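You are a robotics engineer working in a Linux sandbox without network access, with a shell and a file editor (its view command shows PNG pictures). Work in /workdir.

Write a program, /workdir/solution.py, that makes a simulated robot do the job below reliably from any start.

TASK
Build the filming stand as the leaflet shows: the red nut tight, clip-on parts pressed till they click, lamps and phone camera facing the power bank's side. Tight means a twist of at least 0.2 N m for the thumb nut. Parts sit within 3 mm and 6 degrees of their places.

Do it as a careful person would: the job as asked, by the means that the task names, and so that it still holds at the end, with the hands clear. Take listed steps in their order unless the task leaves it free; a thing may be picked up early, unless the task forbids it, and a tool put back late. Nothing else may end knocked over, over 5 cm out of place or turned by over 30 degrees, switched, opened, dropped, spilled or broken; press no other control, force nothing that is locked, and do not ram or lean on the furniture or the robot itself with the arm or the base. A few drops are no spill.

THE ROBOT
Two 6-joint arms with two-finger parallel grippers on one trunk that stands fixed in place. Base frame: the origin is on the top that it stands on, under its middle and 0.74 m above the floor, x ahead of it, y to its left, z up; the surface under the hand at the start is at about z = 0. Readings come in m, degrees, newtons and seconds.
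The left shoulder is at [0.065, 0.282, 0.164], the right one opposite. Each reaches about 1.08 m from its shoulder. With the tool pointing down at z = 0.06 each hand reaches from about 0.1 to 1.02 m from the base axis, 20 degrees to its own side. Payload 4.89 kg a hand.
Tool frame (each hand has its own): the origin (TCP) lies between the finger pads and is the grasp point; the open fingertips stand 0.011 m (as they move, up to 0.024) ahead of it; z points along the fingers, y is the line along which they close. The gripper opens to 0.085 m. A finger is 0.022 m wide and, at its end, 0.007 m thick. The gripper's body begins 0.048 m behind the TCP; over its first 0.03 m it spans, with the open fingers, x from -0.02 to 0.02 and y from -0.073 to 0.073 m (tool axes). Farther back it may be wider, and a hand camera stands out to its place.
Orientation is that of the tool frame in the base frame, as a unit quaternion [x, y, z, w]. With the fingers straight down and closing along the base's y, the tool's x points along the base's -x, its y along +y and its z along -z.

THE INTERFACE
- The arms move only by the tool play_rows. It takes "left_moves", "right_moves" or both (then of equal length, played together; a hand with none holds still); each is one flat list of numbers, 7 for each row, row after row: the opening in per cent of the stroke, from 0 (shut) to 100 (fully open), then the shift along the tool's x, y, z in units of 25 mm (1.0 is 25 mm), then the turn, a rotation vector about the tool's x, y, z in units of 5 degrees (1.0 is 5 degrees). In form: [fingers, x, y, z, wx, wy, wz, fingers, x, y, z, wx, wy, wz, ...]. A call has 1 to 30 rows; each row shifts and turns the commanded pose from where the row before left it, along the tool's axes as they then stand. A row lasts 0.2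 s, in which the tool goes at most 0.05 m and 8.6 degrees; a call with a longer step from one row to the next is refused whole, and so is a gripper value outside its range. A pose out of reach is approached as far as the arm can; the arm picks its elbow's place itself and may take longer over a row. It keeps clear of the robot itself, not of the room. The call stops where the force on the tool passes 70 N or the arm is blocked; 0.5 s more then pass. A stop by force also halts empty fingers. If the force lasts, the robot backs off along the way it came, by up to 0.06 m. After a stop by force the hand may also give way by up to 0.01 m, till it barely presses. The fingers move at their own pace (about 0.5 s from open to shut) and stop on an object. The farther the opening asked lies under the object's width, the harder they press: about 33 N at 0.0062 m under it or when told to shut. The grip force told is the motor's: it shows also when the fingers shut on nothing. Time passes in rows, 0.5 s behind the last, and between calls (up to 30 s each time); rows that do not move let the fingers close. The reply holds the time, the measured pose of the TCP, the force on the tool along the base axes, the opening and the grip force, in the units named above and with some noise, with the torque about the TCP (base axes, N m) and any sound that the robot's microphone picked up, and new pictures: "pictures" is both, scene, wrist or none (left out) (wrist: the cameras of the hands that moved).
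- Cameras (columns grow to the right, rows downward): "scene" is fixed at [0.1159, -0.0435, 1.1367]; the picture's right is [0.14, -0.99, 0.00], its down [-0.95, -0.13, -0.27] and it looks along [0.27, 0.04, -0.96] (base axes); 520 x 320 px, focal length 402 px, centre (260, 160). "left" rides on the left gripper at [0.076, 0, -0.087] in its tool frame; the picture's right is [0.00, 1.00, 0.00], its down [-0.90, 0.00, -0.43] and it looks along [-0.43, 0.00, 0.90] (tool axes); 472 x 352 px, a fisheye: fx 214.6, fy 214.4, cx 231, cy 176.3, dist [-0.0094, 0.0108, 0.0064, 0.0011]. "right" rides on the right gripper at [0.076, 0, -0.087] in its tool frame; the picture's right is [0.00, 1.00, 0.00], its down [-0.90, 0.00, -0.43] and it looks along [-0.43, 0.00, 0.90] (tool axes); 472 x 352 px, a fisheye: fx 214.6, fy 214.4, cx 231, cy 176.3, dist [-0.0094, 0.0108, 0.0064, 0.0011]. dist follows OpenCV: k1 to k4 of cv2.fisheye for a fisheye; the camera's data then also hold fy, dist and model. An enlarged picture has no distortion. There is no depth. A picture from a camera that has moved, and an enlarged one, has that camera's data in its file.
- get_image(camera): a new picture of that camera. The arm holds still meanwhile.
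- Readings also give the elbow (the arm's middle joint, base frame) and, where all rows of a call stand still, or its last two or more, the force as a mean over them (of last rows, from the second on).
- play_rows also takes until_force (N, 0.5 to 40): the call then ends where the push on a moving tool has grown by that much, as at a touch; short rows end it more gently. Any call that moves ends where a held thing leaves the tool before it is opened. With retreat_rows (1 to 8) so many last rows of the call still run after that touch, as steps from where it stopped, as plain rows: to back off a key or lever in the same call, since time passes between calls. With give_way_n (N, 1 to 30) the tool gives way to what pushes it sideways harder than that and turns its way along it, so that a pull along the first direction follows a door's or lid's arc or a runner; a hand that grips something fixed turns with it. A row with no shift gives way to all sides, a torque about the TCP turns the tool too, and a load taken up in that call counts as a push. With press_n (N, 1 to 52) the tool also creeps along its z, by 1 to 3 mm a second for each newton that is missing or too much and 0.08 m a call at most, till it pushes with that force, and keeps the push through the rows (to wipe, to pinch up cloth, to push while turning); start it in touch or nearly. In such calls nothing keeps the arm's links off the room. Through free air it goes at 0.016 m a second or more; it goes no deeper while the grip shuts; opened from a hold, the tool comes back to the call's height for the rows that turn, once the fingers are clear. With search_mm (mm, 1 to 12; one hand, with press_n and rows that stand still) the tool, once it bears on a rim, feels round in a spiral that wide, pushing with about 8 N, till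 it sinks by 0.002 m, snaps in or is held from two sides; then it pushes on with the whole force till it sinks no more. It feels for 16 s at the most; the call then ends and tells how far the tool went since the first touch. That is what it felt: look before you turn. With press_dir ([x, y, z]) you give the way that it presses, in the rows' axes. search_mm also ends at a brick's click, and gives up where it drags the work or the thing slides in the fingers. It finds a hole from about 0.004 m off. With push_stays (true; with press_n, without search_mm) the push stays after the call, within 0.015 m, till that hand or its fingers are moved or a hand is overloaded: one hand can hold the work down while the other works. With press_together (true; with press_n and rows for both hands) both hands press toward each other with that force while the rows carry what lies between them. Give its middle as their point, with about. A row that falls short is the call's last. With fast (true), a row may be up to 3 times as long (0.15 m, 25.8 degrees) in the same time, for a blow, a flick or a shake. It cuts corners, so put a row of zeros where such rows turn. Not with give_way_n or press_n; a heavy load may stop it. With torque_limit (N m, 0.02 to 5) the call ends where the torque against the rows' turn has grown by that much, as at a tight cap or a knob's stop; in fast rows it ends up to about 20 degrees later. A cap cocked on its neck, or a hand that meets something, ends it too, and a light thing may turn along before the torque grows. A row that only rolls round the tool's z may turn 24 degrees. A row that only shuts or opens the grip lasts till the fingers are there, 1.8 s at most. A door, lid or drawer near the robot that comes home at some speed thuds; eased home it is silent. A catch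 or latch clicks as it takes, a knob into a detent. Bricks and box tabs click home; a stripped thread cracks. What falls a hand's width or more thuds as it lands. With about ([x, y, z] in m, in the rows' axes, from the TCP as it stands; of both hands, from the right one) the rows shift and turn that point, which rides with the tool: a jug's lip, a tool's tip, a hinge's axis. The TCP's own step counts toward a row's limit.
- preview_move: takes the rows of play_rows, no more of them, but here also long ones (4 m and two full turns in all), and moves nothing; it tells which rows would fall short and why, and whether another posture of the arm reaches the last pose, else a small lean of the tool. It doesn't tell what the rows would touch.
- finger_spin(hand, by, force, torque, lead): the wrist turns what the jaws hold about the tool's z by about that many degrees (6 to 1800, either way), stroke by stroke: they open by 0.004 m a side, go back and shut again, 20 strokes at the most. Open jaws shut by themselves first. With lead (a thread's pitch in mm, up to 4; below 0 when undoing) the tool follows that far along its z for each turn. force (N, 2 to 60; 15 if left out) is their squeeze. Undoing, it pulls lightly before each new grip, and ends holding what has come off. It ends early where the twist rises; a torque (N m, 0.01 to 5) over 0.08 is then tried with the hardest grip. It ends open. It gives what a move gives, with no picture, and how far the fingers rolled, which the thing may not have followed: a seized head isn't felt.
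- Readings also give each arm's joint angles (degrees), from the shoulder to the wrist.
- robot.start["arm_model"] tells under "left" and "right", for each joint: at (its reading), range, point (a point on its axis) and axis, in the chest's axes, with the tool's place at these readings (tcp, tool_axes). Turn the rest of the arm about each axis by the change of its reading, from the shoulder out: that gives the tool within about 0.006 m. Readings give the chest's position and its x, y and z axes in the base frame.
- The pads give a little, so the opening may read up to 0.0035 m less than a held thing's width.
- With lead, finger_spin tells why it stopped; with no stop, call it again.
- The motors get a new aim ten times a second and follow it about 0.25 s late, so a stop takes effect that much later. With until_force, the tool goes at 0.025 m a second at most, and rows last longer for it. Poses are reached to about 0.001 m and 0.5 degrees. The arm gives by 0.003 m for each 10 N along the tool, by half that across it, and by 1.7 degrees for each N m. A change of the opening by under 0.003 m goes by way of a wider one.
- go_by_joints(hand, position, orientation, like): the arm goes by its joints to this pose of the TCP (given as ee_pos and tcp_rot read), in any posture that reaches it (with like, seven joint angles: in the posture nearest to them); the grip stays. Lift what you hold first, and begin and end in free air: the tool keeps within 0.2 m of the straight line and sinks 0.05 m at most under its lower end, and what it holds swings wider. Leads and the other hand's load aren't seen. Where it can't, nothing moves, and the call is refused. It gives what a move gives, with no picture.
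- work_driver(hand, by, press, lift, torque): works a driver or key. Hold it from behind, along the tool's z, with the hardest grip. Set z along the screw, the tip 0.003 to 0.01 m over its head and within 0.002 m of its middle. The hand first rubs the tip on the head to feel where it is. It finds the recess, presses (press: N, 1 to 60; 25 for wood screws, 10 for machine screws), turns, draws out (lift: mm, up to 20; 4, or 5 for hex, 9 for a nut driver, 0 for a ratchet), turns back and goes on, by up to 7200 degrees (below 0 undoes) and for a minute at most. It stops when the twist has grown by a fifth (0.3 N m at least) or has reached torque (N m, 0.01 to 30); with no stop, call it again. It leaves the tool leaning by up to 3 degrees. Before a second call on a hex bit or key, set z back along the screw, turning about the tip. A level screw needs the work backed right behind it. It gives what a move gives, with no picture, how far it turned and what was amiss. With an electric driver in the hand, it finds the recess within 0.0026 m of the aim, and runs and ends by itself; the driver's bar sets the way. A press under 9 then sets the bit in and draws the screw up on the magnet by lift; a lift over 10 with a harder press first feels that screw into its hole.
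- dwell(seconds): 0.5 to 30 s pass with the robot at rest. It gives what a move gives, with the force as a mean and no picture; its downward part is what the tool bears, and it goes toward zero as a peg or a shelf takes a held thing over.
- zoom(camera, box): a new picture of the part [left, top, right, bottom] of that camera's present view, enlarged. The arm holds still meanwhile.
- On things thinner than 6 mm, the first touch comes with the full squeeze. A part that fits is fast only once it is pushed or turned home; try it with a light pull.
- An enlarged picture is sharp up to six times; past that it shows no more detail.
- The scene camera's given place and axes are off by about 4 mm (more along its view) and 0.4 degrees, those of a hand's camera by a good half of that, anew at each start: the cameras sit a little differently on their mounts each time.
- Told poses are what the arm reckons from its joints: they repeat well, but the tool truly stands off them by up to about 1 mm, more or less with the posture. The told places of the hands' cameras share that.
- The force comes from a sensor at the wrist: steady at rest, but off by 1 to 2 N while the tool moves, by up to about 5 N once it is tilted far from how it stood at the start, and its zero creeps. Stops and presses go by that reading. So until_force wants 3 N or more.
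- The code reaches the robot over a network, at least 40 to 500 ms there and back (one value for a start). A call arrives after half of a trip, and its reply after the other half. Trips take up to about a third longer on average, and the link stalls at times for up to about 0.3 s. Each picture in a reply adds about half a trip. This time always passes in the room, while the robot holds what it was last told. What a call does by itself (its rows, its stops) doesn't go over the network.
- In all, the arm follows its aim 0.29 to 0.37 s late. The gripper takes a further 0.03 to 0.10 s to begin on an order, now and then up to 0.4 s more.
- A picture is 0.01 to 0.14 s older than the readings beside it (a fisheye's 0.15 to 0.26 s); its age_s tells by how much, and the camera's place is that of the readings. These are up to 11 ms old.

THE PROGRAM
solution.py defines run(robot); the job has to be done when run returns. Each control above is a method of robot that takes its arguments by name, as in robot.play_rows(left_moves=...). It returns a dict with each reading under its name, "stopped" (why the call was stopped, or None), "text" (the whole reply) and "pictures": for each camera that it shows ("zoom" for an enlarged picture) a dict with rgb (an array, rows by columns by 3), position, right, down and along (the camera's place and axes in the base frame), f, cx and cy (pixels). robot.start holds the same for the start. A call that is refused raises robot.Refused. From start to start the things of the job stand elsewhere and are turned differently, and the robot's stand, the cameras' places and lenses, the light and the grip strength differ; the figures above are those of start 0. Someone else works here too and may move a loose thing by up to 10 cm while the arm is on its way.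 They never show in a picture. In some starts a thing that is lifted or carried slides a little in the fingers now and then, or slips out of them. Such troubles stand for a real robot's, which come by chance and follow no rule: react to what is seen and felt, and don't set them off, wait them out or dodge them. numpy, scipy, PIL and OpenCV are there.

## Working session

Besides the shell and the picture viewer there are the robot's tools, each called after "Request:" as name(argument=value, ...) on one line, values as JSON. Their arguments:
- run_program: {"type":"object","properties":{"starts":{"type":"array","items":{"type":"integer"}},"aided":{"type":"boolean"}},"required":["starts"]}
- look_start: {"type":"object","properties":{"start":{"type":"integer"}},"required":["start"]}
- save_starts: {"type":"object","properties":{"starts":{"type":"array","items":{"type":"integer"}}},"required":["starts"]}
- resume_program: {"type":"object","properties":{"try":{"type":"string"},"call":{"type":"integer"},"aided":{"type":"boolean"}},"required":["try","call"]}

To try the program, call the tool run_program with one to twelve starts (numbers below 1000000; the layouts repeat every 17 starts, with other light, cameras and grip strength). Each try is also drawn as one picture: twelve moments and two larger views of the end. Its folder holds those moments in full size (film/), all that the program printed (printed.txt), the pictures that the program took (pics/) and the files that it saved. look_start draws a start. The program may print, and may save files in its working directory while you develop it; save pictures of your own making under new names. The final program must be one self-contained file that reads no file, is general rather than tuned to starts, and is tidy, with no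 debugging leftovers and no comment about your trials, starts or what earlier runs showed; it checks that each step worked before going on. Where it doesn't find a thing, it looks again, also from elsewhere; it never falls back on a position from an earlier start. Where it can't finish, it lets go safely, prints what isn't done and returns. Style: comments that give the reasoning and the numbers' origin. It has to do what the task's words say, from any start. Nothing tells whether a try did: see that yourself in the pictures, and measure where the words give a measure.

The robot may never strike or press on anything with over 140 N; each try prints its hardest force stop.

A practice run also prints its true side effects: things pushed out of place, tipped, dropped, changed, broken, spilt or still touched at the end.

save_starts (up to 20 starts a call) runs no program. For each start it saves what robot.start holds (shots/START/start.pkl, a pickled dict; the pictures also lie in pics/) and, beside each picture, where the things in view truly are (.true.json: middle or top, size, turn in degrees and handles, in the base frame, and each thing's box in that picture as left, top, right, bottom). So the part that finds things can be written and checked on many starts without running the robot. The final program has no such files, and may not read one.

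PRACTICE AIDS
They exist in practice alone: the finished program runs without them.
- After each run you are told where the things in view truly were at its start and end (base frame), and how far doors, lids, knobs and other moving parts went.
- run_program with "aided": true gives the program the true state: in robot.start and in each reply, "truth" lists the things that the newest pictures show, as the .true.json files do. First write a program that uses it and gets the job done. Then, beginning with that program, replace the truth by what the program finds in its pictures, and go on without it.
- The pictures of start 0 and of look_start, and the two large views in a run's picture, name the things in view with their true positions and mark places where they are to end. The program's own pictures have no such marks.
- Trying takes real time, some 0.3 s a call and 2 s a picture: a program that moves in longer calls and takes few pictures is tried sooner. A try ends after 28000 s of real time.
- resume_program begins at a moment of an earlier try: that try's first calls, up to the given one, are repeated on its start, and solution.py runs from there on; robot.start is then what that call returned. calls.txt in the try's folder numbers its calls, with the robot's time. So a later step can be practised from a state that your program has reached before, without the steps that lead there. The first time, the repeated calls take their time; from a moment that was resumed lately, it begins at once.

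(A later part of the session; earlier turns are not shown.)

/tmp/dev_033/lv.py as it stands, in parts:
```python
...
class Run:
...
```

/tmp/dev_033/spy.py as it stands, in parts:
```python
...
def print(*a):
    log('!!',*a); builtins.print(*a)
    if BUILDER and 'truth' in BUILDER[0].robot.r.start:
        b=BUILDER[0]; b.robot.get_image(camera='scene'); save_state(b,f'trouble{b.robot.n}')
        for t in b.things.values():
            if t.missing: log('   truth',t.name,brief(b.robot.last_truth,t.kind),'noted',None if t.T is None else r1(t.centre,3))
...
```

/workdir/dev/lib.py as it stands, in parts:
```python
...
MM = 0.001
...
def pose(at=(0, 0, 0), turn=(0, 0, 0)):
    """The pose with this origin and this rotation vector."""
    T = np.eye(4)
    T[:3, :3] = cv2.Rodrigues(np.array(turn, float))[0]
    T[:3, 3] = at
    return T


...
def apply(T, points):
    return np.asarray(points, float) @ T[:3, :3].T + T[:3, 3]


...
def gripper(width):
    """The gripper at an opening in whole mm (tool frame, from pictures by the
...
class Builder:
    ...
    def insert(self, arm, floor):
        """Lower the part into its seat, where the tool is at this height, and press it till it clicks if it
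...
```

View /tmp/g.png

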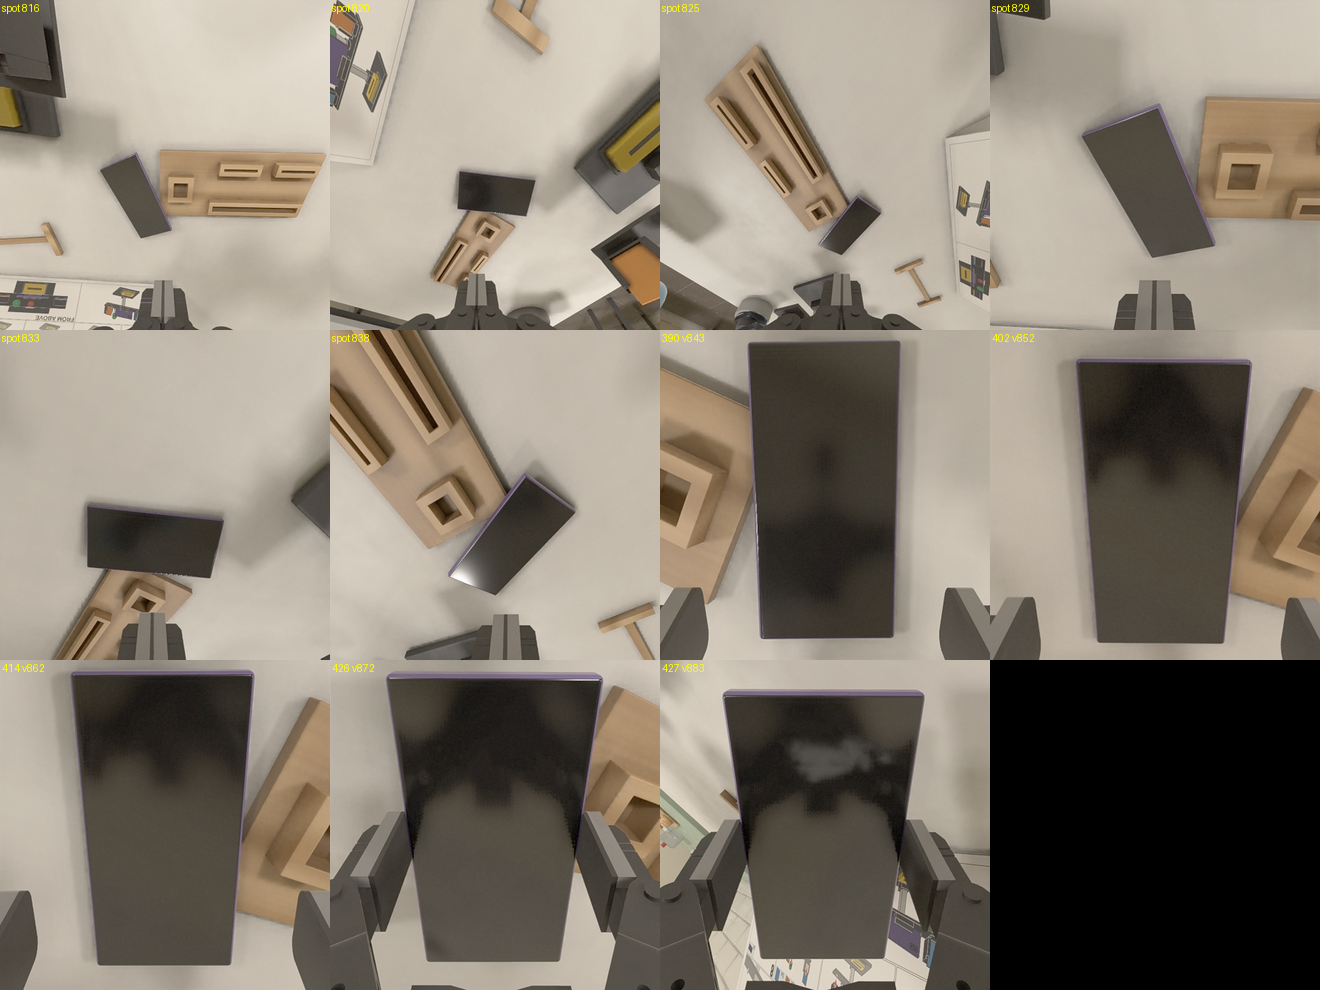

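```bash
cd /workdir; grep -n "DROP blue" -A22 runs/033_start132/log.txt | cut -c1-230 | head -40; cat dev/p7_eyes.py | head -c 6000; grep -n "def tool_down" -A8 dev/p1_geom.py
```

```text
400:DROP blue filter from [0.11, 0.017, 0.261] 16/18
401-   #698 t1225 l  p[110.3, 16.6, 304.3] F[-0.7, -0.2, -0.5] M[0.03, -0.09, 0.0] w14.7  ['thud']
402-!! Trying again: the blue filter slipped out of the fingers.
403-   truth blue filter [([0.091, 0.041, 0.002], 171.0, 'tilt', 90, [0.0, 0.003])] noted [0.11, 0.017, 0.261]
404-  spot blue filter [[0.14, 0.18], [0.76, 0.82]] 3v True [0.091, 0.041, 0.001] yaw -9 lean 90 truth [([0.091, 0.041, 0.002], 171.0, 'tilt', 90, [0.0, 0.003])]
405-  spot blue filter [[0.04, 0.04], [0.61, 0.76]] 6v True [0.092, 0.041, 0.002] yaw -9 lean 90 truth [([0.091, 0.041, 0.002], 171.0, 'tilt', 90, [0.0, 0.003])]
406-  shove 731
407-!! Trying again: the blue filter had to be pushed to where a hand can get at it.
408-   truth blue filter [([0.091, 0.041, 0.002], 171.0, 'tilt', 90, [0.0, 0.003])] noted [0.171, -0.005, 0.002]
409-  spot blue filter [[0.09, 0.11], [0.91, 0.79]] 3v True [0.09, 0.04, 0.002] yaw -9 lean 90 truth [([0.091, 0.041, 0.002], 171.0, 'tilt', 90, [0.0, 0.003])]
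410-   #762 preview l row 4: the arm would meet the other arm; short by 0.004 m and 1.0 degr
411-  spot blue filter [[0.03, 0.03], [0.55, 0.61]] 6v True [0.09, 0.04, 0.002] yaw 172 lean 90 truth [([0.091, 0.041, 0.002], 171.0, 'tilt', 90, [0.0, 0.003])]
412-  shove 780
413-!! Trying again: the blue filter had to be pushed to where a hand can get at it.
414-   truth blue filter [([0.091, 0.041, 0.002], 171.0, 'tilt', 90, [0.0, 0.003])] noted [0.168, -0.003, 0.002]
415-  spot blue filter [[0.06, 0.07], [0.89, 0.81]] 3v True [0.09, 0.04, 0.002] yaw 171 lean 90 truth [([0.091, 0.041, 0.002], 171.0, 'tilt', 90, [0.0, 0.003])]
416-   #813 preview l row 4: the arm would meet the other arm; short by 0.007 m and 2.0 degr
417-  spot blue filter [[0.03, 0.03], [0.54, 0.58]] 6v True [0.091, 0.038, 0.007] yaw 172 lean 90 truth [([0.091, 0.041, 0.002], 171.0, 'tilt', 90, [0.0, 0.003])]
418-  shove 831
419-!! Trying again: the blue filter had to be pushed to where a hand can get at it.
420-   truth blue filter [([0.091, 0.041, 0.002], 171.0, 'tilt', 90, [0.0, 0.003])] noted [0.17, -0.006, 0.006]
421-  spot blue filter [[0.06, 0.08], [0.9, 0.8]] 3v True [0.09, 0.04, 0.002] yaw 172 lean 90 truth [([0.091, 0.041, 0.002], 171.0, 'tilt', 90, [0.0, 0.003])]
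422-   #864 preview l row 5: the arm would meet the other arm; short by 0.043 m and 14.0 deg
# ----------------------------------------------------------------------------
# Taking pictures
# ----------------------------------------------------------------------------

class Eyes:
    """The two hand cameras. mounts holds each one's true pose in its told frame."""

    def __init__(self, room):
        self.room, self.robot = room, room.robot
        self.lenses = self.robot.start["pictures"]
        self.mounts = {hand: np.eye(4) for hand in HANDS}
        self.in_tool = {hand: inv(arm.T) @ camera_pose(self.lenses[hand]) for hand, arm in room.arms.items()}

    def screens(self):
        """The robot's own parts, as shapes that may hide something."""
        screens = list(POST)
        for arm in self.room.arms.values():
            screens.append((gripper(round(min(arm.opening, STROKE) / MM))[0], arm.T))
            screens.append((Shape([disc(0, 0, 76, 0, 25, "dark")]), flat(*arm.linkage.base[:2])))
            _, ends, radii = arm.linkage.forward(arm.q)
            for (a, b), radius in zip(ends, radii / MM + 4):
                z = unit(b - a)
                turn = unit(np.cross((0, 0, 1), z) + (1e-9, 0, 0)) * np.arccos(np.clip(z[2], -1, 1))
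                length = np.linalg.norm(b - a) / MM
                # The last link ends at the gripper; its end must not swallow the hand's camera.
                beyond = 0 if np.linalg.norm(b - arm.T[:3, 3]) < 0.16 else radius
                screens.append((Shape([disc(0, 0, radius, -0.5 * radius, length + beyond, "dark")]), pose(a, turn)))
        return screens

    def take(self, camera, window):
        picture = self.robot.zoom(camera=camera, box=[int(round(v)) for v in window])["pictures"]["zoom"]
        # The told places of tool and camera drift apart by up to 1 mm with the posture.
        # What counts is where things are from the tool, so the camera's is taken from that.
        tool = apply(camera_pose(picture), inv(self.in_tool[camera])[:3, 3])
        told = moved(camera_pose(picture), self.room.arms[camera].T[:3, 3] - tool)
        return View(picture, told @ self.mounts[camera], self.screens())

    def raw_pixels(self, camera, points):
        """Where points lie in a camera's whole picture; the fisheyes are
        equidistant to within 1 per cent, which is enough to frame a part."""
        lens = self.lenses[camera]
        local = apply(inv(self.room.arms[camera].T @ self.in_tool[camera]), points)
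        angle = np.arctan2(np.hypot(local[:, :1], local[:, 1:2]), local[:, 2:])
        return unit(local[:, :2]) * angle * lens["f"] + (lens["cx"], lens["cy"])

    def close_up(self, camera, points, border=6):
        """An enlarged picture that frames the points."""
        size = np.array(self.lenses[camera]["rgb"].shape[1::-1])
        pixels = self.raw_pixels(camera, np.asarray(points))
        low, high = np.clip(pixels.min(0) - border, 0, size), np.clip(pixels.max(0) + border, 0, size)
        # Past six times there is no more detail; past 50 degrees a flat picture is too stretched.
        half = np.clip((high - low) / 2, size.min() / 10, 130)
        middle = np.clip((low + high) / 2, half, size - half)
        return self.take(camera, [*(middle - half), *(middle + half)])

    def calibrate(self, arm):
        """Find the camera's true place, some 2 mm off the told one, by the pale strip that
        it sees on the side of each open fingertip; False if these can't be made out."""
        y = arm.opening / MM / 2
        strips = Shape([box(10.9, 11, *sorted((way * (y + 1.87), way * (y + 6.92))), -26.9, 7.1, "pale", 0)
                        for way in (-1, 1)], spacing=1.0)
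        views = [self.close_up(arm.hand, apply(arm.T, [low, high]), 22) for low, high in zip(strips.lo, strips.hi)]
        for view in views:
            view.screens = []
        # The rubber's edges beside the strips can be mistaken for theirs, so several distances are tried.
        ray = unit(arm.T[:3, 3] - views[0].eye)
        free = freedoms(arm.T, x=0.005, y=0.006, z=0.004, rx=0.01, ry=0.01, rz=0.01)
        fit = max((Fit(strips, moved(arm.T, d * MM * ray), views, free) for d in range(-8, 9, 4)),
                  key=lambda f: f.score)
        if fit.score < 0.8:
            return False
        seen = inv(views[0].T) @ fit.T
        self.mounts[arm.hand] = self.mounts[arm.hand] @ inv(views[0].T) @ arm.T @ inv(seen)
        return True


101:def tool_down(at, yaw=0.0, tilt=0.0):
102-    """A tool pose with the fingers down. At yaw 0 the camera is on the -x side;
103-    a tilt swings the fingers away from the camera, about the closing line."""
104-    return pose(at, (0, 0, yaw)) @ pose(turn=(0, np.pi - tilt, 0))
105-
106-
```

```bash
cd /workdir; cat dev/p6_arm.py | head -c 27000
```

```text
# ----------------------------------------------------------------------------
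# Moving one arm
# ----------------------------------------------------------------------------

class Arm:
    """One arm: its readings, what it holds, and its moves."""

    def __init__(self, robot, hand, sounds):
        self.robot, self.hand, self.sounds = robot, hand, sounds
        self.linkage = Linkage(robot.start, hand)
        self.order = STROKE    # the commanded opening
        self.load = None       # the Thing in the fingers
        self.hold = None       # its pose in the tool frame
        self.width = 0.0       # the opening at which it was gripped
        self.tries = 0         # how many more tries at mounting it this grip is given
        self.trail = []        # the poses of its last route
        self.read(robot.start)
        self.aim = self.T      # the commanded pose, as far as it is known

    def read(self, reply):
        self.reply = reply
        self.T = pose(reply[self.hand + "_ee_pos"],
                      Rotation.from_quat(reply[self.hand + "_tcp_rot"]).as_rotvec())
        self.opening = reply[self.hand + "_opening"]
        self.force = np.array(reply.get(self.hand + "_mean force", reply[self.hand + "_wrist_force"]))
        self.q = np.delete(reply[self.hand + "_joint angles"], 2) * DEG
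        self.twist = np.array(reply[self.hand + "_torque"]) @ -self.T[:3, 2]  # against a turn about the fingers
        self.sounds += str(reply.get("heard", "")).replace(",", " ").split()
        if self.load:
            self.load.T = self.T @ self.hold

    def rows(self, poses):
        """Rows that lead from the commanded pose through these poses."""
        rows, at = [], self.aim
        for T in poses:
            step = inv(at) @ T
            rows.append([100 * self.order / STROKE, *step[:3, 3] / 0.025, *turn_of(step) / (5 * DEG)])
            at = T
        return rows

    def play(self, rows, **options):
        moves = {self.hand + "_moves": [float(v) for row in rows for v in row]}
        self.read(self.robot.play_rows(**moves, **options))
        self.check_load()
        return self.reply

    def check_load(self):
        """Once a part slips, the fingers go on shutting: all the way, or till they catch a thinner piece of it."""
        if self.load and ("left the" in (self.reply["stopped"] or "")
                          or self.opening < max(self.width - 0.004, 0.4 * self.width)):
            thing, self.load = self.load, None
            self.play(self.rows([self.aim] * 5))
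            self.aim = self.T
            if self.opening > 1.5 * MM:
                self.load, self.width, self.tries = thing, self.opening, 0
                raise Trouble(f"the {thing.name} slid, and hangs by {self.width / MM:.0f} mm between the fingers")
            thing.missing = True
            raise Trouble(f"the {thing.name} slipped out of the fingers")

    def follow(self, poses, step=0.04, settle=2, **options):
        """Go through the poses along straight lines. Still rows at the end let the
        arm, which lags by 0.3 s, come to rest. Returns why it stopped, if it did."""
        path, at = [], self.aim
        for T in poses:
            distance, angle = apart(at, T)
            count = max(1, int(np.ceil(max(distance / step, angle / (8 * DEG)))))
            path += [between(at, T, k / count) for k in range(1, count + 1)]
            at = T
        far = apart(self.aim, at)[0] > 0.02 or len(path) > 5
        path += [at] * settle
        while path:
            # The arm lags, so a call that ends in mid-path would leave a wrong reading.
            stopped = self.play(self.rows(path[:30]), **options)["stopped"]
            self.aim, path = path[:30][-1], path[30:]
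            if stopped:
                self.aim = self.T
                return stopped
        if far:
            self.come_to_rest()
            self.aim = self.T
        return None

    def come_to_rest(self):
        """Wait till the arm, which creeps up to its aim for a second or so, stands still."""
        for _ in range(4):
            before = self.T
            self.play(self.rows([self.aim]))
            if apart(before, self.T)[0] < 0.3 * MM:
                return

    def go(self, poses, step=0.04, settle=2, **options):
        """A move through free air, which has to arrive."""
        stopped = self.follow(poses, step, settle, **options)
        distance, angle = apart(self.T, poses[-1])
        if stopped or distance > 0.008 or angle > 4 * DEG:
            self.aim = self.T
            raise Trouble(f"the {self.hand} arm fell short by {distance / MM:.0f} mm ({stopped})")

    def home_in(self, goal, point, tolerance):
        """Bring a point of the tool frame over its place at the goal. The joints
        stick on steps under 1 mm, so each correction goes by way of a small hop."""
        self.go([goal], step=0.01, settle=1)
        for _ in range(6):
            error = apply(goal, point) - apply(self.T, point)
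            if np.hypot(*error[:2]) < tolerance:
                return
            target = moved(self.aim, 0.6 * error)
            self.follow([moved(target, (0.0015, 0.0015, 0.003)), target], settle=2)

    def push(self, depth, force):
        """Sink by up to this depth, till the force grows by so much; the push then
        eases off. At 5 mm a second, the arm's lag adds no more than 5 N to it."""
        return self.follow([raised(self.aim, -depth)], step=MM, until_force=force)

    def roll(self, angle, step, lead=0.0, **options):
        """Turn about the fingers in steps of this size, advancing by the lead for each turn."""
        angles = np.linspace(0, angle, int(np.ceil(abs(angle) / step)) + 1)[1:]
        poses = [self.aim @ flat(0, 0, lead * a / (2 * np.pi), a) for a in angles]
        stopped = self.play(self.rows(poses + poses[-1:] * 2), **options)["stopped"]
        self.aim = self.T if stopped else poses[-1]
        return stopped

    def set_fingers(self, opening):
        self.order = float(np.clip(opening, 0, STROKE))
        self.play(self.rows([self.aim]))

    def snag(self, poses):
        """What the robot itself says of a path (30 rows at most): None if it can
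        follow it, or else how many rows before the end it falls short, and why."""
        picks = np.unique(np.linspace(0, len(poses) - 1, 30).round().astype(int))
        moves = [float(v) for row in self.rows([poses[k] for k in picks]) for v in row]
        text = self.robot.preview_move(**{self.hand + "_moves": moves})["text"]
        row = re.search(r"row (\d+):", text)
        return (len(picks) - int(row[1] if row else 0), text) if "fall short" in text else None


# ----------------------------------------------------------------------------
# Keeping clear: of the things, the table, the post and the other arm
# ----------------------------------------------------------------------------

LINK_GAP = 0.008    # kept round the links, whose outline is known to about 5 mm
TRAVEL_GAP = 0.018  # kept round the gripper and its load in transit, where corners are cut
ARM_GAP = 0.015     # kept between the arms
CARRY = 0.016       # a row's step with a load: at 0.08 m a second, nothing is flung if it slips
# How many balls stand for each link: base, shoulder, upper arm, elbow, forearm, three of the wrist
BALLS = (4, 4, 12, 4, 13, 6, 5, 5)
LINK_OF_BALL = np.repeat(np.arange(len(BALLS)), BALLS)
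SHARE_OF_BALL = np.concatenate([np.linspace(0, 1, n) for n in BALLS])[:, None]


def ball_gap(a, b):
    """The least gap between two sets of balls (rows of x, y, z, radius)."""
    return (cdist(a[:, :3], b[:, :3]) - a[:, 3:] - b[:, 3]).min()


class Posture:
    """An arm with its tool at a pose: balls along the links, and points on the
    gripper and on its load. q is None where the pose is out of reach."""

    def __init__(self, arm, T, opening, load=None, hold=None, q=None):
        self.T = T
        self.q = arm.linkage.joints(T) if q is None else q
        if self.q is None:
            return
        _, ends, radii = arm.linkage.forward(self.q)
        ends = ends[LINK_OF_BALL]
        self.links = np.column_stack([ends[:, 0] + SHARE_OF_BALL * (ends[:, 1] - ends[:, 0]), radii[LINK_OF_BALL]])
        self.hand = apply(T, gripper(round(opening / MM))[1])
        self.cargo = apply(T @ hold, load.skin) if load else np.zeros((0, 3))
        points = np.vstack([self.hand[::7], self.cargo[::7]])
        self.tool = np.column_stack([points, np.full(len(points), 0.006)])
        self.balls = np.vstack([self.links, self.tool])
        # The gap between the arm's two ends
        self.own_gap = ball_gap(np.vstack([self.links[LINK_OF_BALL > 4], self.tool]), self.links[LINK_OF_BALL < 3])


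def shape_gap(shape, T, points, radii=0.0, within=0.05):
    """The least gap between a shape and points or balls; no more than 'within' is told."""
    local = apply(inv(T), points)
    radii = np.broadcast_to(radii, len(points))
    near = (np.abs(local - shape.centre) - (shape.high - shape.centre)).max(1) - radii < within
    return min(within, (shape.distance(local[near]) - radii[near]).min()) if near.any() else within


class Room:
    """Both arms and all things, and ways for an arm to go between them."""

    def __init__(self, robot):
        self.robot = robot
        self.sounds = []  # all that was heard, in its order
        self.arms = {hand: Arm(robot, hand, self.sounds) for hand in HANDS}
        self.things = {name: Thing(name) for name in NAMES}
        # The shoulders hang low enough to sweep the column over, so they swing no
        # farther out than they stood until it has been looked for.
        self.least_swing = {arm: arm.q[0] - 2 * DEG for arm in self.arms.values()}
        self.back = 0.76  # There is room up to this x; the wall stands some 6 cm farther on, behind the leaflet.

    def other(self, arm):
        return self.arms["left" if arm.hand == "right" else "right"]

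    def around(self, *skip):
        """(shape, pose) of each thing whose place is known, but for these."""
        return [(t.shape, t.T) for t in self.things.values() if not t.missing and t not in skip]

    def standing(self, *skip):
        return self.around(*skip, *(arm.load for arm in self.arms.values()))

    def family(self, thing):
        """A thing and all that is mounted on it."""
        family = [thing]
        for name in STEPS:
            if self.things[name].host in family:
                family.append(self.things[name])
        return family

    @staticmethod
    def base(thing):
        """The bar or the foot, whichever a mounted part moves with; a loose thing is its own base."""
        while thing.host and thing.name != "bar":
            thing = thing.host
        return thing

    def whole(self, thing):
        """A thing and all that is mounted on it, as one."""
        whole = Thing(*(member.name for member in self.family(thing)))
        whole.T = thing.T
        return whole

    def shift(self, thing, T):
        """Note a thing's new pose; what is mounted on it goes with it."""
        for member in self.family(thing)[1:]:
            member.T = T @ inv(thing.T) @ member.T
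        thing.T, thing.missing = T, False
        if thing.name in STEPS:  # Where a part has come to lie, there is room as well.
            self.back = np.clip(thing.points[:, 0].max() + 0.01, self.back, 0.8)

    def posture(self, arm, T=None):
        """The arm as it stands, or with its tool at T."""
        opening = arm.width if arm.load else max(arm.opening, arm.order)
        if T is None:
            return Posture(arm, arm.T, opening, arm.load, arm.hold, arm.q)
        return Posture(arm, T, opening, arm.load, arm.hold)

    def gap(self, arm, posture, things):
        """The gap round the gripper and its load; negative where they or
        a link would touch anything but the other arm's moving links."""
        if posture.q is None or posture.q[0] < self.least_swing.get(arm, -np.pi):
            return -1.0
        links = posture.links
        moving, reach = links[LINK_OF_BALL > 0], posture.balls
        base = self.other(arm).linkage.base
        other_base = np.array([[base[0], base[1], z, 0.066] for z in (0, 0.06, 0.12, 0.18)])
        # Other furniture stands beyond the table's ends.
        if (min(posture.own_gap, ball_gap(reach, other_base), (moving[:, 2] - moving[:, 3]).min()) < LINK_GAP
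                or ball_gap(posture.tool, links[LINK_OF_BALL == 4]) < 0
                or (reach[:, 0] + reach[:, 3]).max() > self.back or (abs(reach[:, 1]) + reach[:, 3]).max() > 0.78):
            return -1.0
        points = np.vstack([posture.hand, posture.cargo])
        least = min(0.05, points[:, 2].min() + 0.7 * MM)  # the pads may graze the table
        # The shoulder touches things about 2 cm before its housing seems to.
        radii = moving[:, 3] + 0.022 * (LINK_OF_BALL[LINK_OF_BALL > 0] == 1)
        for shape, T in things + POST:
            to = apply(T, shape.centre)
            # Low things pass under the shoulder. The leaflet gets a wide berth, as only its print is measured.
            need = 0.03 if shape is SHAPES["leaflet"] else LINK_GAP * (shape.high[2] + T[2, 3] > 0.085)
            if (np.linalg.norm(moving[:, :3] - to, axis=1) - radii).min() < shape.reach + need:
                left = shape_gap(shape, T, moving[:, :3], radii, need)
                # An arm that stands closer than that already may still move away.
                if (left < need
                        and left < shape_gap(shape, T, self.posture(arm).links[LINK_OF_BALL > 0, :3], radii) - MM):
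                    return -1.0
            if np.linalg.norm(to - posture.T[:3, 3]) < shape.reach + 0.25:
                least = min(least, shape_gap(shape, T, points, within=least))
                if least <= 0:
                    return -1.0
        return least

    def sweep(self, arm, start, end):
        """Poses from start to end with the joints turning evenly, which keeps them
        within their ranges and bows the path round the arm's base."""
        a, b = arm.linkage.joints(start), arm.linkage.joints(end)
        if a is None or b is None:
            return None
        count = int(max(apart(start, end)[0] / 0.03, np.abs(b - a).max() / (7 * DEG))) + 1
        poses = []
        for s in np.linspace(0, 1, count + 1):
            T = arm.linkage.forward(a + s * (b - a))[0]
            T[2, 3] = (1 - s) * start[2, 3] + s * end[2, 3]
            poses.append(T)
        return poses

    def allows(self, arm, T):
        """Whether the robot's own guard, which keeps the hand 1 to 4 cm off the arm's
        base and the post, lets the tool come down to a pose, with 4 mm to spare."""
        posture = self.posture(arm, T)
        if posture.q is None:
            return False
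        post = min(shape_gap(shape, at, posture.balls[:, :3], posture.balls[:, 3]) for shape, at in POST)
        bases = [np.array([[*other.linkage.base, 0.066]]) for other in self.arms.values()]
        if min(posture.own_gap, post, ball_gap(posture.tool, np.vstack(bases))) > 0.045:
            return True
        near = T @ pose((0, 0, -0.1))
        across = self.sweep(arm, arm.T, raised(near, max(0, 0.35 - near[2, 3]))) or []
        towards = arm.linkage.base if posture.own_gap < post else np.zeros(3)
        path = across[::3] + across[-1:] + [near, T, moved(T, 0.004 * unit((towards - T[:3, 3]) * (1, 1, 0)))]
        return "robot's body" not in str(arm.snag(path))

    def routes(self, arm, goal):
        """Clear paths to the goal, each with the poses at which it was checked. First come those that go up,
        across and down, the lowest first; then those that begin by the way the arm came; then roundabout ones."""
        start, things, dice = arm.T, self.standing(), np.random.default_rng(1)
        ends = [self.posture(arm), self.posture(arm, goal)]
        if self.gap(arm, ends[1], things) < 0.5 * MM:
            return
        # Someone may have moved a loose part, so an empty hand passes over the height
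        # of all of them. A load is kept low, where it can't come to harm.
        floor = 0.022 + max([0.07] + [self.things[name].shape.high[2] for name in STEPS if not self.things[name].host])
        lows = [p.T[2, 3] + (0.03 if arm.load else floor) - np.vstack([p.hand, p.cargo])[:, 2].min() for p in ends]
        if apart(start, goal)[0] < 0.04:
            lows = [min(start[2, 3], goal[2, 3])] * 2

        def climb(T, height, slant=0):
            """Straight up or, by the slant's share, back along the fingers."""
            way = (0, 0, 1 - slant) - slant * T[:3, 2]
            rise = max(height - T[2, 3], 0)
            return [moved(T, way * dz / max(way[2], 0.4)) for dz in np.linspace(0, rise, int(rise / 0.025) + 2)[1:]]

        def clear(poses, need):
            return all(self.gap(arm, self.posture(arm, T), things) >= need for T in poses)

        def candidates():
            for height in np.arange(max(lows), 0.56, 0.03):
                yield climb(start, height), [], climb(goal, height)
            if arm.trail and apart(arm.trail[-1], start)[0] < 0.1:
                for rise, count in itertools.product((0, 0.03, 0.06), range(8, len(arm.trail) + 7, 7)):
                    back = [raised(T, rise) for T in arm.trail[::-1][:count]]
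                    yield back, [], climb(goal, back[-1][2, 3])
            for k in range(120):
                roll = np.interp(dice.random(), (0, 1), (ends[0].q[5], ends[1].q[5]))
                scope = min(0.2 + k / 60, 1) if arm.load else 1  # With a load, the low ones come first here too.
                via = self.pose_by_base(arm, *dice.uniform((0, 0.25, 0.2), (70 * DEG, 0.55, 0.2 + 0.3 * scope)), roll)
                # From under the bar, the way out is sideways.
                aside = [moved(start, shift)
                         for shift in np.linspace(0, (*dice.normal(0, 0.04, 2), 0), 5)[:1 + k % 2 * 4]]
                up, down = (climb(T, low + dice.exponential(0.08 * scope), dice.integers(3) / 2)
                            for T, low in zip((aside[-1], goal), lows))
                yield aside[1:] + up, [via] * (k % 3 > 0), down

        for up, vias, down in candidates():
            down = down[::-1] + [goal]
            if not (clear(up[-1:] + down[:1], TRAVEL_GAP) and clear(up + down, 0.5 * MM)):
                continue
            stops = up[-1:] + vias + down[:1]
            legs = [self.sweep(arm, a, b) for a, b in zip(stops, stops[1:])]
            if None in legs:
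                continue
            across = sum(legs, [])
            if clear(across[::2], TRAVEL_GAP):
                # A repeated pose is a still row, which keeps the corner from being cut.
                yield up + up[-1:] + across[1:] + down[:1] + [goal], up + across + down

    @staticmethod
    def pose_by_base(arm, swing, out, height, roll):
        """The tool pointing down, with the arm swung inwards and its wrist rolled so far."""
        link = arm.linkage
        local = apply(flat(0, 0, 0, swing), (out, link.offset, 0)) * link.mirror
        return tool_down((*(link.base + local)[:2], height), (swing - roll) * link.mirror[1])

    def parks(self, arm, balls):
        """Poses at which the arm is out of the way of these balls, the roomiest first."""
        roll, things, found = np.clip(arm.q[5], -160 * DEG, 160 * DEG), self.standing(), []
        heights = (0.25, 0.45, 0.65) if arm.load else (0.45, 0.65)
        for height, out, swing in itertools.product(heights, (0.4, 0.26), (-20, 0, -45, 20, 45, 70)):
            posture = self.posture(arm, self.pose_by_base(arm, swing * DEG, out, height, roll))
            if self.gap(arm, posture, things) > TRAVEL_GAP:
                found.append((min(ball_gap(posture.balls, balls), 0.07), posture.T))
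        return [T for gap, T in sorted(found, key=lambda pair: -pair[0]) if gap > ARM_GAP + 0.01]

    def has_room(self, arm, postures):
        """Whether the other arm could stand clear of these postures."""
        other, balls = self.other(arm), np.vstack([p.balls for p in postures])
        return ball_gap(self.posture(other).balls, balls) > ARM_GAP + 0.01 or bool(self.parks(other, balls))

    def make_way(self, arm, poses, need=ARM_GAP):
        """Park the other arm, unless it holds something, if it is in the way of the tool at these poses."""
        other, postures = self.other(arm), [self.posture(arm, T) for T in poses]
        balls = np.vstack([p.balls for p in postures if p.q is not None])
        if ball_gap(self.posture(other).balls, balls) > need:
            return True
        return not other.load and self.park(other, balls, 8)

    def passes(self, arm, poses):
        """Whether the tool at these poses keeps clear of the other arm as that stands."""
        balls = self.posture(self.other(arm)).balls
        return all(p.q is None or ball_gap(p.balls, balls) > ARM_GAP for p in (self.posture(arm, T) for T in poses))

    def travel(self, arm, goal, then=()):
        """Take the tool to the goal. 'then' holds the poses that come after it,
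        for which the other arm has to make way as well."""
        then = list(then)
        there = [posture for posture in (self.posture(arm, T) for T in [goal] + then) if posture.q is not None]
        free = self.passes(arm, [goal] + then) or self.has_room(arm, there)
        for retreat in (False, True) if free and all(self.allows(arm, T) for T in [goal] + then[-1:]) else ():
            # Where the arms block each other, this one first draws back to its own side.
            if retreat and not self.park(arm):
                break
            for k, (path, checked) in zip(range(30), self.routes(arm, goal)):
                poses = checked[::2] + [goal] + then
                if not (self.make_way(arm, poses) if k in (0, 6) else self.passes(arm, poses)):
                    continue
                snag = arm.snag(path + then)
                if not snag:
                    self.descend(arm, path)
                    arm.trail = checked
                    return
                if snag[0] <= len(then) and "robot's body" in snag[1]:  # No other route to that goal would help.
                    raise NoWay(f"the robot's body is too near {np.round(goal[:3, 3], 2)} for the {arm.hand} arm")
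        raise NoWay(f"the {arm.hand} arm finds no clear way to {np.round(goal[:3, 3], 2)}")

    @staticmethod
    def descend(arm, path):
        """Follow a route. A load comes down the last 8 cm gently, in case the stand has been moved."""
        if not arm.load:
            return arm.go(path, step=0.045)
        drop = max(apart(*path[-2:])[0], 0.08)
        arm.go(path[:-1] + [between(path[-1], path[-2], 0.08 / drop)], step=CARRY, settle=1)
        arm.go(path[-1:], step=0.005, until_force=10)

    def park(self, arm, avoid=np.zeros((0, 4)), most=100):
        """Take the arm up and away from the other one and from these balls; False if there is no way."""
        for park in self.parks(arm, np.vstack([self.posture(self.other(arm)).balls, avoid]))[:4]:
            for path, checked in itertools.islice(self.routes(arm, park), most):
                if self.passes(arm, checked) and not arm.snag(path):
                    arm.go(path, step=CARRY if arm.load else 0.045)
                    return True
        return False
```

```bash
cd /workdir; cat dev/spy.py | head -c 9000; cat dev/x_run.py | head -c 3000; cat dev/x_drop2.py | head -c 2500
```

```text
# ---------------- development only ----------------
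import pickle, time, traceback
LOG=open('log.txt','w'); REC=open('rec.pkl','wb'); T0=time.time(); VERBOSE=[False]; LIMIT=[3600,2600]
def lean_of(T): return np.arccos(np.clip(T[2, 2], -1, 1))
def log(*a):
    LOG.write(' '.join(map(str,a))+'\n'); LOG.flush()
def rec(**k): pickle.dump(k,REC); REC.flush()
def r1(v,k=1): return np.round(np.asarray(v,float),k).tolist()
def things_of(t): return sum([v if isinstance(v,list) else v['things'] for v in t.values()],[]) if isinstance(t,dict) else t
class Spy:
    def __init__(s,robot):
        s.r=robot; s.start=robot.start; s.Refused=robot.Refused; s.n=0; s.last_truth=[]; s.note(robot.start); s.keys=set(robot.start)
        rec(kind='start',start={k:v for k,v in robot.start.items()})
    def note(s,reply):
        if reply.get('truth'): s.last_truth=things_of(reply['truth'])
    def __getattr__(s,name):
        f=getattr(s.r,name)
        def call(**k):
            if time.time()-T0>LIMIT[0] or s.n>LIMIT[1]: raise TimeoutError(f'{time.time()-T0:.0f}s {s.n} calls')
            r=f(**k); s.n+=1; s.note(r)
            o={a:(r1(b,2) if isinstance(b,(list,tuple,np.ndarray,float)) else b) for a,b in k.items() if not a.endswith('moves')}
            new={k for k in set(r)-s.keys if not any(w in k for w in ('times','row','fall short','joints allow','mean','heard','taken'))}; s.keys|=new
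            if new: log('   new keys',{a:str(r[a])[:80] for a in new if a!='truth'})
            heard=[str(r['heard'])] if r.get('heard') else []
            if name=='preview_move':
                h='left' if 'left_moves' in k else 'right'; short=r.get(h+' hand would fall short'); rec(kind='preview',n=s.n,hand=h,rows=k[h+'_moves'],short=short,arms={q:dict(T=a.aim,q=a.q,w=a.opening) for q,a in BUILDER[0].room.arms.items()})
                if short: log(f'   #{s.n} preview {h[0]}',str(short).split('(')[-1][:70])
            if name in('play_rows','dwell'):
                h='left' if 'left_moves' in k else 'right'
                rec(kind='move',n=s.n,hand=h,opts=o,t=r['t'],pos=r[h+'_ee_pos'],rot=r[h+'_tcp_rot'],F=r.get(h+'_mean force',r[h+'_wrist_force']),M=r[h+'_torque'],w=r[h+'_opening'],stopped=r['stopped'],heard=r.get('heard'),rows=k.get(h+'_moves'))
                if r['stopped'] or heard or 'search_mm' in k or VERBOSE[0]:
                    log(f"   #{s.n} t{r['t']:.0f} {h[0]} {o or ''} p{r1(np.array(r[h+'_ee_pos'])/MM)} F{r1(r.get(h+'_mean force',r[h+'_wrist_force']))} M{r1(r[h+'_torque'],2)} w{r[h+'_opening']/MM:.1f}",(r['stopped'] or '').replace('the force on the tool changed by as much as was asked','touch').replace(f' ({h} hand)','').split('; the commanded')[0],[x[:200] for x in heard] or '')
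                if 'search_mm' in k: log('      ',[l[:300] for l in r['text'].split('\n') if not l.startswith(('left','right','truth','chest','t:'))][:6])
            elif heard: log(f'   #{s.n} {name} heard',heard)
            return r
        return call
def diff(A,B,axes=None):
    """B relative to A: shift mm, turn deg, in the axes"""
    R=(A if axes is None else axes)[:3,:3]
    return f"{r1(R.T@(B[:3,3]-A[:3,3])/MM)} {r1(R.T@A[:3,:3]@turn_of(inv(A)@B)/DEG)}"
def scene_state(room): return dict(T={n:t.T for n,t in room.things.items()},missing={n:t.missing for n,t in room.things.items()},host={n:t.host and t.host.name for n,t in room.things.items()})
_take=Eyes.take
def take(self,camera,window):
    v=_take(self,camera,window); v.n=self.robot.n
    rec(kind='view',n=v.n,T=v.T,f=v.f,centre=v.centre,camera=camera,truth=self.robot.last_truth,arms={h:{q:w for q,w in a.reply.items() if q.startswith(h)} for h,a in self.room.arms.items()})
    return v
Eyes.take=take
_fit=Scout.fit; _count=itertools.count()
_lih=Scout.look_in_hand; _look=Scout.look
def look(self,*a): self.last_views=_look(self,*a); return self.last_views
Scout.look=look
def look_in_hand(self,arm):
    global Fit
    before=arm.load.T; self.last_views=None; F=Fit; fits=[]
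    def Fit(*a,**k): fits.append(F(*a,**k)); return fits[-1]
    try: ok=_lih(self,arm)
    finally: Fit=F
    if self.last_views:
        k=next(_count); thing=arm.load; f=next((f for f in fits if f.T is thing.T),None) or max(fits,key=lambda f:f.score+f.support)
        log(f"  look{k} {thing.name} held: {ok} {diff(before,thing.T,arm.T)} score {f.score:.2f} sup {f.support:.2f} seen {f.seen:.2f} fit {fits.index(f)}/{len(fits)}")
        rec(kind='fit',k=k,views=[v.n for v in self.last_views],mounts=dict(self.eyes.mounts),name=thing.name,whole=False,before=before,after=thing.T,spans={},axes=arm.T,**scene_state(self.room))
    return ok
Scout.look_in_hand=look_in_hand
def fit(self,thing,views,start=None,**spans):
    before=thing.T; fit=_fit(self,thing,views,start,**spans); k=next(_count); axes=None; searched=3
    log(f"  look{k} {thing.name}{' held' if axes is not None else '+' if thing.shape is not self.room.things[thing.name].shape else ''}: {diff(before,fit.T,axes)} score {fit.score:.2f} sup {fit.support:.2f} seen {fit.seen:.2f} f{views[-1].f:.0f}")
    rec(kind='fit',k=k,views=[v.n for v in views],mounts=dict(self.eyes.mounts),name=thing.name,whole=thing is not self.room.things[thing.name],before=before,after=fit.T,spans=spans,axes=axes,searched=searched,**scene_state(self.room))
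    return fit
Scout.fit=fit
TRUE={'cast foot':'foot','power bank':'power bank','cross bar':'bar','purple phone':'phone','blue filter':'blue filter','orange filter':'orange filter','square column':'column','thumb nut':'nut','phone cradle':'cradle','video lamp':'lamp','microphone':'microphone','foam windshield':'windshield','leaflet':'leaflet','slotted block':'block','bar rest':'bar rest'}
def brief(ts,kind): return [(t['centre'],t['yaw'],'tilt',t.get('tilt'),t['foot_top_z']) for t in ts if TRUE.get(t['name'])==kind]
_spot=Scout.spot
def spot(self,thing,views,area,fallen=False):
    state=scene_state(self.room); merit=[]
    global locate; _locate=locate
    def l2(*a,**k): r=_locate(*a,**k); merit.append(r[:2]); return r
    locate=l2
    try: ok=_spot(self,thing,views,area,fallen)
    finally: locate=_locate
    rec(kind='spot',views=[v.n for v in views],mounts=dict(self.eyes.mounts),name=thing.name,area=area,fallen=fallen,ok=ok,after=thing.T,**state)
    msg=f"  spot {thing.name} {r1(merit,2)} {len(views)}v {ok} {r1(thing.centre,3) if ok else ''} yaw {yaw_of(thing.T)/DEG if ok else 0:.0f} lean {lean_of(thing.T)/DEG if ok else 0:.0f}"
    truth=self.room.robot.r.start.get('truth')
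    if len(views)>10 and truth and 'true_poses' in globals():
        tr=true_poses(things_of(truth)); W=[tr[n] for n in tr if n==thing.name or (thing.kind=='lamp' and 'lamp' in n)]
        if W:
            if thing.kind=='lamp' and not ok:
                W=[max(W,key=lambda W:min([1]+[np.linalg.norm(W[:3,3]-t.T[:3,3]) for t in self.room.things.values() if t.kind=='lamp' and not t.missing]))]
            W=min(W,key=lambda W:np.linalg.norm(W[:3,3]-thing.T[:3,3])) if ok else W[0]
            sym=360/{'bar rest':2}.get(thing.kind,TURNS.get(thing.kind,1))
            d=np.linalg.norm(apply(W,thing.shape.centre)-thing.centre)/MM if ok else 999
            a=0 if not ok or thing.shape.round.all() else ((yaw_of(thing.T)-yaw_of(W))/DEG+sym/2)%sym-sym/2
            if d>4 and thing.kind!='leaflet' or abs(a)>4 or d>15:
                log(msg,f'*** WRONG {d:.0f} mm {a:.0f} deg')
                if globals().get('SUBST') and thing.kind not in('bar',): self.room.shift(thing,W); ok=True
            return ok
    log(msg,'truth',brief(self.room.robot.last_truth,thing.kind)); return ok
Scout.spot=spot
def traced(cls,name,before=None,after=None):
    f=getattr(cls,name)
    def g(self,*a,**k):
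        if before: before(self,*a,**k)
        r=f(self,*a,**k)
        if after: after(self,r,*a,**k)
        return r
    setattr(cls,name,g)
traced(Builder,'grasp',after=lambda b,r,arm,th,grip: log(f'  picked {th.name} {arm.hand} tilt {np.arccos(np.clip(-grip.G[2,2],-1,1))/DEG:.0f}/{np.arccos(np.clip(-arm.T[2,2],-1,1))/DEG:.0f} {"firm" if grip.firm else "pinch"} #{b.robot.n} w{arm.width/MM:.1f} F{r1(arm.force)}'))
traced(Builder,'put_down',after=lambda b,r,*a: log('  put down',r,b.robot.n))
traced(Builder,'hand_over',before=lambda b,*a: log('  hand over...',b.robot.n),after=lambda b,r,*a: log('  handed',r,b.robot.n))
traced(Builder,'shove',before=lambda b,*a: log('  shove',b.robot.n))
traced(Builder,'press',before=lambda b,th,*a: log('  press',th.name,b.robot.n))
traced(Builder,'screw_down',after=lambda b,r,*a: log(f'  twist {r:.2f}',b.robot.n))
traced(Builder,'mount',before=lambda b,th: (log('==',th.name,'call',b.robot.n,f'{time.time()-T0:.0f}s clicks',b.clicks()),save_state(b,th.name.replace(' ',''))))
_insert=Builder.insert
def insert(self,arm,floor):
    home=raised(arm.T,floor-arm.T[2,3]); left=-1
    try: left=_insert(self,arm,floor); return left
    finally: log(f'  inserted: left {left/MM:.1f} off {diff(home,arm.T,np.eye(4))}')
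traced(Builder,'unload',before=lambda b,*a: log('  unload_run=run
def verdict(b):
    seen={}
    for cam in ('scene','left','right'):
        for t in things_of(b.robot.get_image(camera=cam).get('truth') or []): seen[t['name'],tuple(t['centre'])]=t
    ts=list(seen.values()); foot=[t for t in ts if t['name']=='cast foot']
    if not foot: return
    F=flat(*foot[0]['centre'][:2],0,foot[0]['yaw']*DEG); bad=[]
    for name in STEPS:
        P=np.zeros(3); n=name
        while n!='foot': P=P+STEPS[n].place; n=STEPS[n].host
        th=b.things[name]; c=apply(F,P+th.shape.centre); cand=[t for t in ts if TRUE.get(t['name'])==th.kind]
        if not cand: bad.append(name+' unseen'); continue
        t=min(cand,key=lambda t:np.linalg.norm(c-t['centre'])); d=np.linalg.norm(c-t['centre'])/MM
        sym=360/TURNS.get(th.kind,1); a=0 if th.shape.round.all() else (t['yaw']-foot[0]['yaw']+sym/2)%sym-sym/2
        if d>3.5 or abs(a)>3 or t.get('tilt',0)>2: bad.append(f"{name} {d:.1f}mm yaw {a:.0f} tilt {t.get('tilt')}")
    builtins.print('VERDICT',bad or 'ok'); log('VERDICT',bad or 'ok')
def run(robot):
    global Builder
    b=begin(robot); Builder=lambda r: b
    try:
        _run(b.robot); log('END',b.robot.n,f'{time.time()-T0:.0f}s clicks',b.clicks()); verdict(b)
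    except Exception: log(traceback.format_exc())
# injected drops in mid-carry; then the normal recovery
DROPS=[]; DICE=[None]
def descend(arm,path,_d=Room.descend):
    thing=arm.load
    if thing and thing.name in DROPS and len(path)>4:
        DROPS.remove(thing.name); k=int(DICE[0].integers(max(2,len(path)//5),len(path)-1))
        arm.go(path[:k],step=CARRY,settle=0)
        log('DROP',thing.name,'from',r1(thing.centre,3),f'{k}/{len(path)}')
        arm.load=None; arm.order=min(arm.width+0.012,STROKE); arm.play(arm.rows([arm.aim]*3)); arm.order=0; arm.play(arm.rows([arm.aim]*4))
        arm.load=thing; arm.check_load()
    return _d(arm,path)
Room.descend=staticmethod(descend)
_mount2=Builder.mount
def mount2(self,thing):
    h=self.things[STEPS[thing.name].host]
    if not (h.host or h.name=='foot'): log('SKIP',thing.name); return
    try: _mount2(self,thing)
    except Trouble as e:
        log('FAILED',thing.name,e); builtins.print('FAILED',thing.name,e); save_state(self,f'failed{self.robot.n}')
        a=self.holder()
        if a: self.set_down(a)
Builder.mount=mount2
_run2=run
def run(robot):
    LIMIT[:]=4500,3400
    DICE[0]=np.random.default_rng(int(robot.start['pictures']['scene']['rgb'].astype(int).sum()))
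    pool=[['power bank','bar','bar','nut'],['microphone','cradle','left lamp','right lamp'],['blue filter','orange filter','phone','phone']]
    DROPS[:]=[str(DICE[0].choice(p)) for p in pool]; log('DROPS',DROPS)
    _run2(robot)
```

```bash
cd /workdir; export OMP_NUM_THREADS=1 OPENBLAS_NUM_THREADS=1; cat > /tmp/a.py <<'E'
import sys,pickle; sys.path.insert(0,'/workdir/dev')
from lv import *
R=Run('033_start132')
for r in R.of('move'):
    if 731<=r['n']<=748 or 831<=r['n']<=848:
        T=pose(r['pos'],Rotation.from_quat(r['rot']).as_rotvec())
        low=apply(T,gripper(0)[1])
        print(r['n'],r['hand'],np.round(np.array(r['pos'])/MM,1),'z axis',np.round(T[:3,2],2),'y',np.round(T[:3,1],2),'low',round(low[:,2].min()/MM,1),'F',np.round(r['F'],1),r['opts'],r['stopped'],len(r['rows'])//7, round(r['w']/MM,1))
E
timeout 200 python3 /tmp/a.py 2>&1 | cut -c1-220 | tail -40; grep -l "shove" runs/0[23]*/log.txt; grep -h -A4 "  shove" runs/02[5-9]*/log.txt runs/030*/log.txt runs/031*/log.txt runs/033_start1[12]*/log.txt | cut -c1-200 | head -40
```

```text
732 right [ 481.7 -430.4  450.2] z axis [ 0.  0. -1.] y [0.28 0.96 0.  ] low 425.9 F [ 0.3 -0.6  0.9] {} None 1 0.0
735 right [119.6 -21.5  76.5] z axis [-0.41  0.71 -0.58] y [-0.87 -0.5   0.  ] low 41.8 F [1.5 0.8 2.9] {} None 29 0.0
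736 right [119.7 -21.5  76.5] z axis [-0.41  0.71 -0.58] y [-0.87 -0.5   0.  ] low 41.8 F [0.5 0.7 3. ] {} None 1 0.0
737 right [92.9 28.7 35.8] z axis [-0.41  0.71 -0.57] y [-0.87 -0.5  -0.  ] low 0.2 F [1.4 0.6 3.4] {'until_force': 5} None 4 0.0
738 right [92.9 28.6 35.8] z axis [-0.41  0.71 -0.57] y [-0.87 -0.5  -0.  ] low 0.2 F [1.5 0.5 3.4] {} None 1 0.0
739 right [171.8 -17.3  35.6] z axis [-0.41  0.71 -0.57] y [-0.87 -0.5  -0.  ] low 0.0 F [0.9 0.9 2.9] {'until_force': 10} None 20 0.0
740 right [171.8 -17.3  35.6] z axis [-0.41  0.71 -0.57] y [-0.87 -0.5  -0.  ] low 0.0 F [0.9 1.1 2.9] {} None 1 0.0
741 right [187.9 -44.7  58.4] z axis [-0.41  0.71 -0.57] y [-0.87 -0.5  -0.  ] low 22.8 F [1.4 0.8 2.9] {} None 7 0.0
742 right [187.9 -44.7  58.4] z axis [-0.41  0.71 -0.57] y [-0.87 -0.5  -0.  ] low 22.8 F [1.7 1.  3. ] {} None 1 0.0
746 left [390.3 157.5 449.5] z axis [-0. -0. -1.] y [ 1.   -0.08 -0.  ] low 425.2 F [-1.2  0.3 -0.4] {} None 17 0.0
747 left [390.3 157.5 449.5] z axis [-0. -0. -1.] y [ 1.   -0.08 -0.  ] low 425.2 F [-1.2  0.1 -0.5] {} None 1 0.0
832 right [ 481.5 -431.6  450.8] z axis [-0. -0. -1.] y [ 0.22 -0.98  0.  ] low 426.5 F [ 0.4 -1.2  0.5] {} None 1 0.0
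835 right [ 412.  -211.7  371.9] z axis [-0.03  0.36 -0.93] y [0.82 0.54 0.18] low 344.5 F [ 0.9 -0.5  2.5] {} None 30 0.0
836 right [122.3 -21.2 164.2] z axis [-0.41  0.71 -0.57] y [-0.87 -0.5  -0.  ] low 129.1 F [1.6 0.9 2.7] {} None 30 0.0
837 right [121.9 -21.3  80.9] z axis [-0.41  0.71 -0.57] y [-0.87 -0.5  -0.  ] low 46.1 F [2.  1.2 2.6] {} None 4 0.0
838 right [121.8 -21.4  81. ] z axis [-0.41  0.71 -0.57] y [-0.87 -0.5  -0.  ] low 46.0 F [1.8 1.1 2.7] {} None 1 0.0
839 right [93.5 25.8 40.8] z axis [-0.41  0.71 -0.57] y [-0.87 -0.5  -0.  ] low 6.1 F [2.2 0.4 3.3] {'until_force': 5} None 4 0.0
840 right [93.5 25.7 40.7] z axis [-0.41  0.71 -0.57] y [-0.87 -0.5  -0.  ] low 6.0 F [2.3 0.4 3.1] {} None 1 0.0
841 right [171.  -18.4  40.3] z axis [-0.41  0.71 -0.57] y [-0.87 -0.5  -0.  ] low 5.3 F [1.  0.8 3. ] {'until_force': 10} None 20 0.0
842 right [171.  -18.4  40.3] z axis [-0.41  0.71 -0.57] y [-0.87 -0.5  -0.  ] low 5.3 F [1.1 1.  3. ] {} None 1 0.0
843 right [187.5 -46.6  63.3] z axis [-0.41  0.71 -0.57] y [-0.87 -0.5  -0.  ] low 28.3 F [1.3 0.5 2.7] {} None 6 0.0
844 right [187.5 -46.6  63.2] z axis [-0.41  0.71 -0.57] y [-0.87 -0.5  -0.  ] low 28.2 F [1.2 0.8 2.7] {} None 1 0.0
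848 left [390.5 158.  449.4] z axis [-0. -0. -1.] y [ 1.   -0.08 -0.  ] low 425.1 F [-2.  -0.1 -0.5] {} None 17 0.0
runs/031_start102/log.txt
runs/033_start132/log.txt
  shove 909
!! Trying again: the blue filter had to be pushed to where a hand can get at it.
   truth blue filter [([0.527, 0.099, 0.002], -180.0, 'tilt', 90, [0.0, 0.003])] noted [0.53, 0.117, 0.001]
  spot blue filter [[0.11, 0.13], [1.83, 0.72]] 3v True [0.527, 0.099, 0.001] yaw -179 lean 90 truth [([0.527, 0.099, 0.002], -180.0, 'tilt', 90, [0.0, 0.003])]
  spot blue filter [[0.05, 0.05], [2.16, 0.65]] 6v True [0.527, 0.099, 0.001] yaw 0 lean 90 truth [([0.527, 0.099, 0.002], -180.0, 'tilt', 90, [0.0, 0.003])]
```

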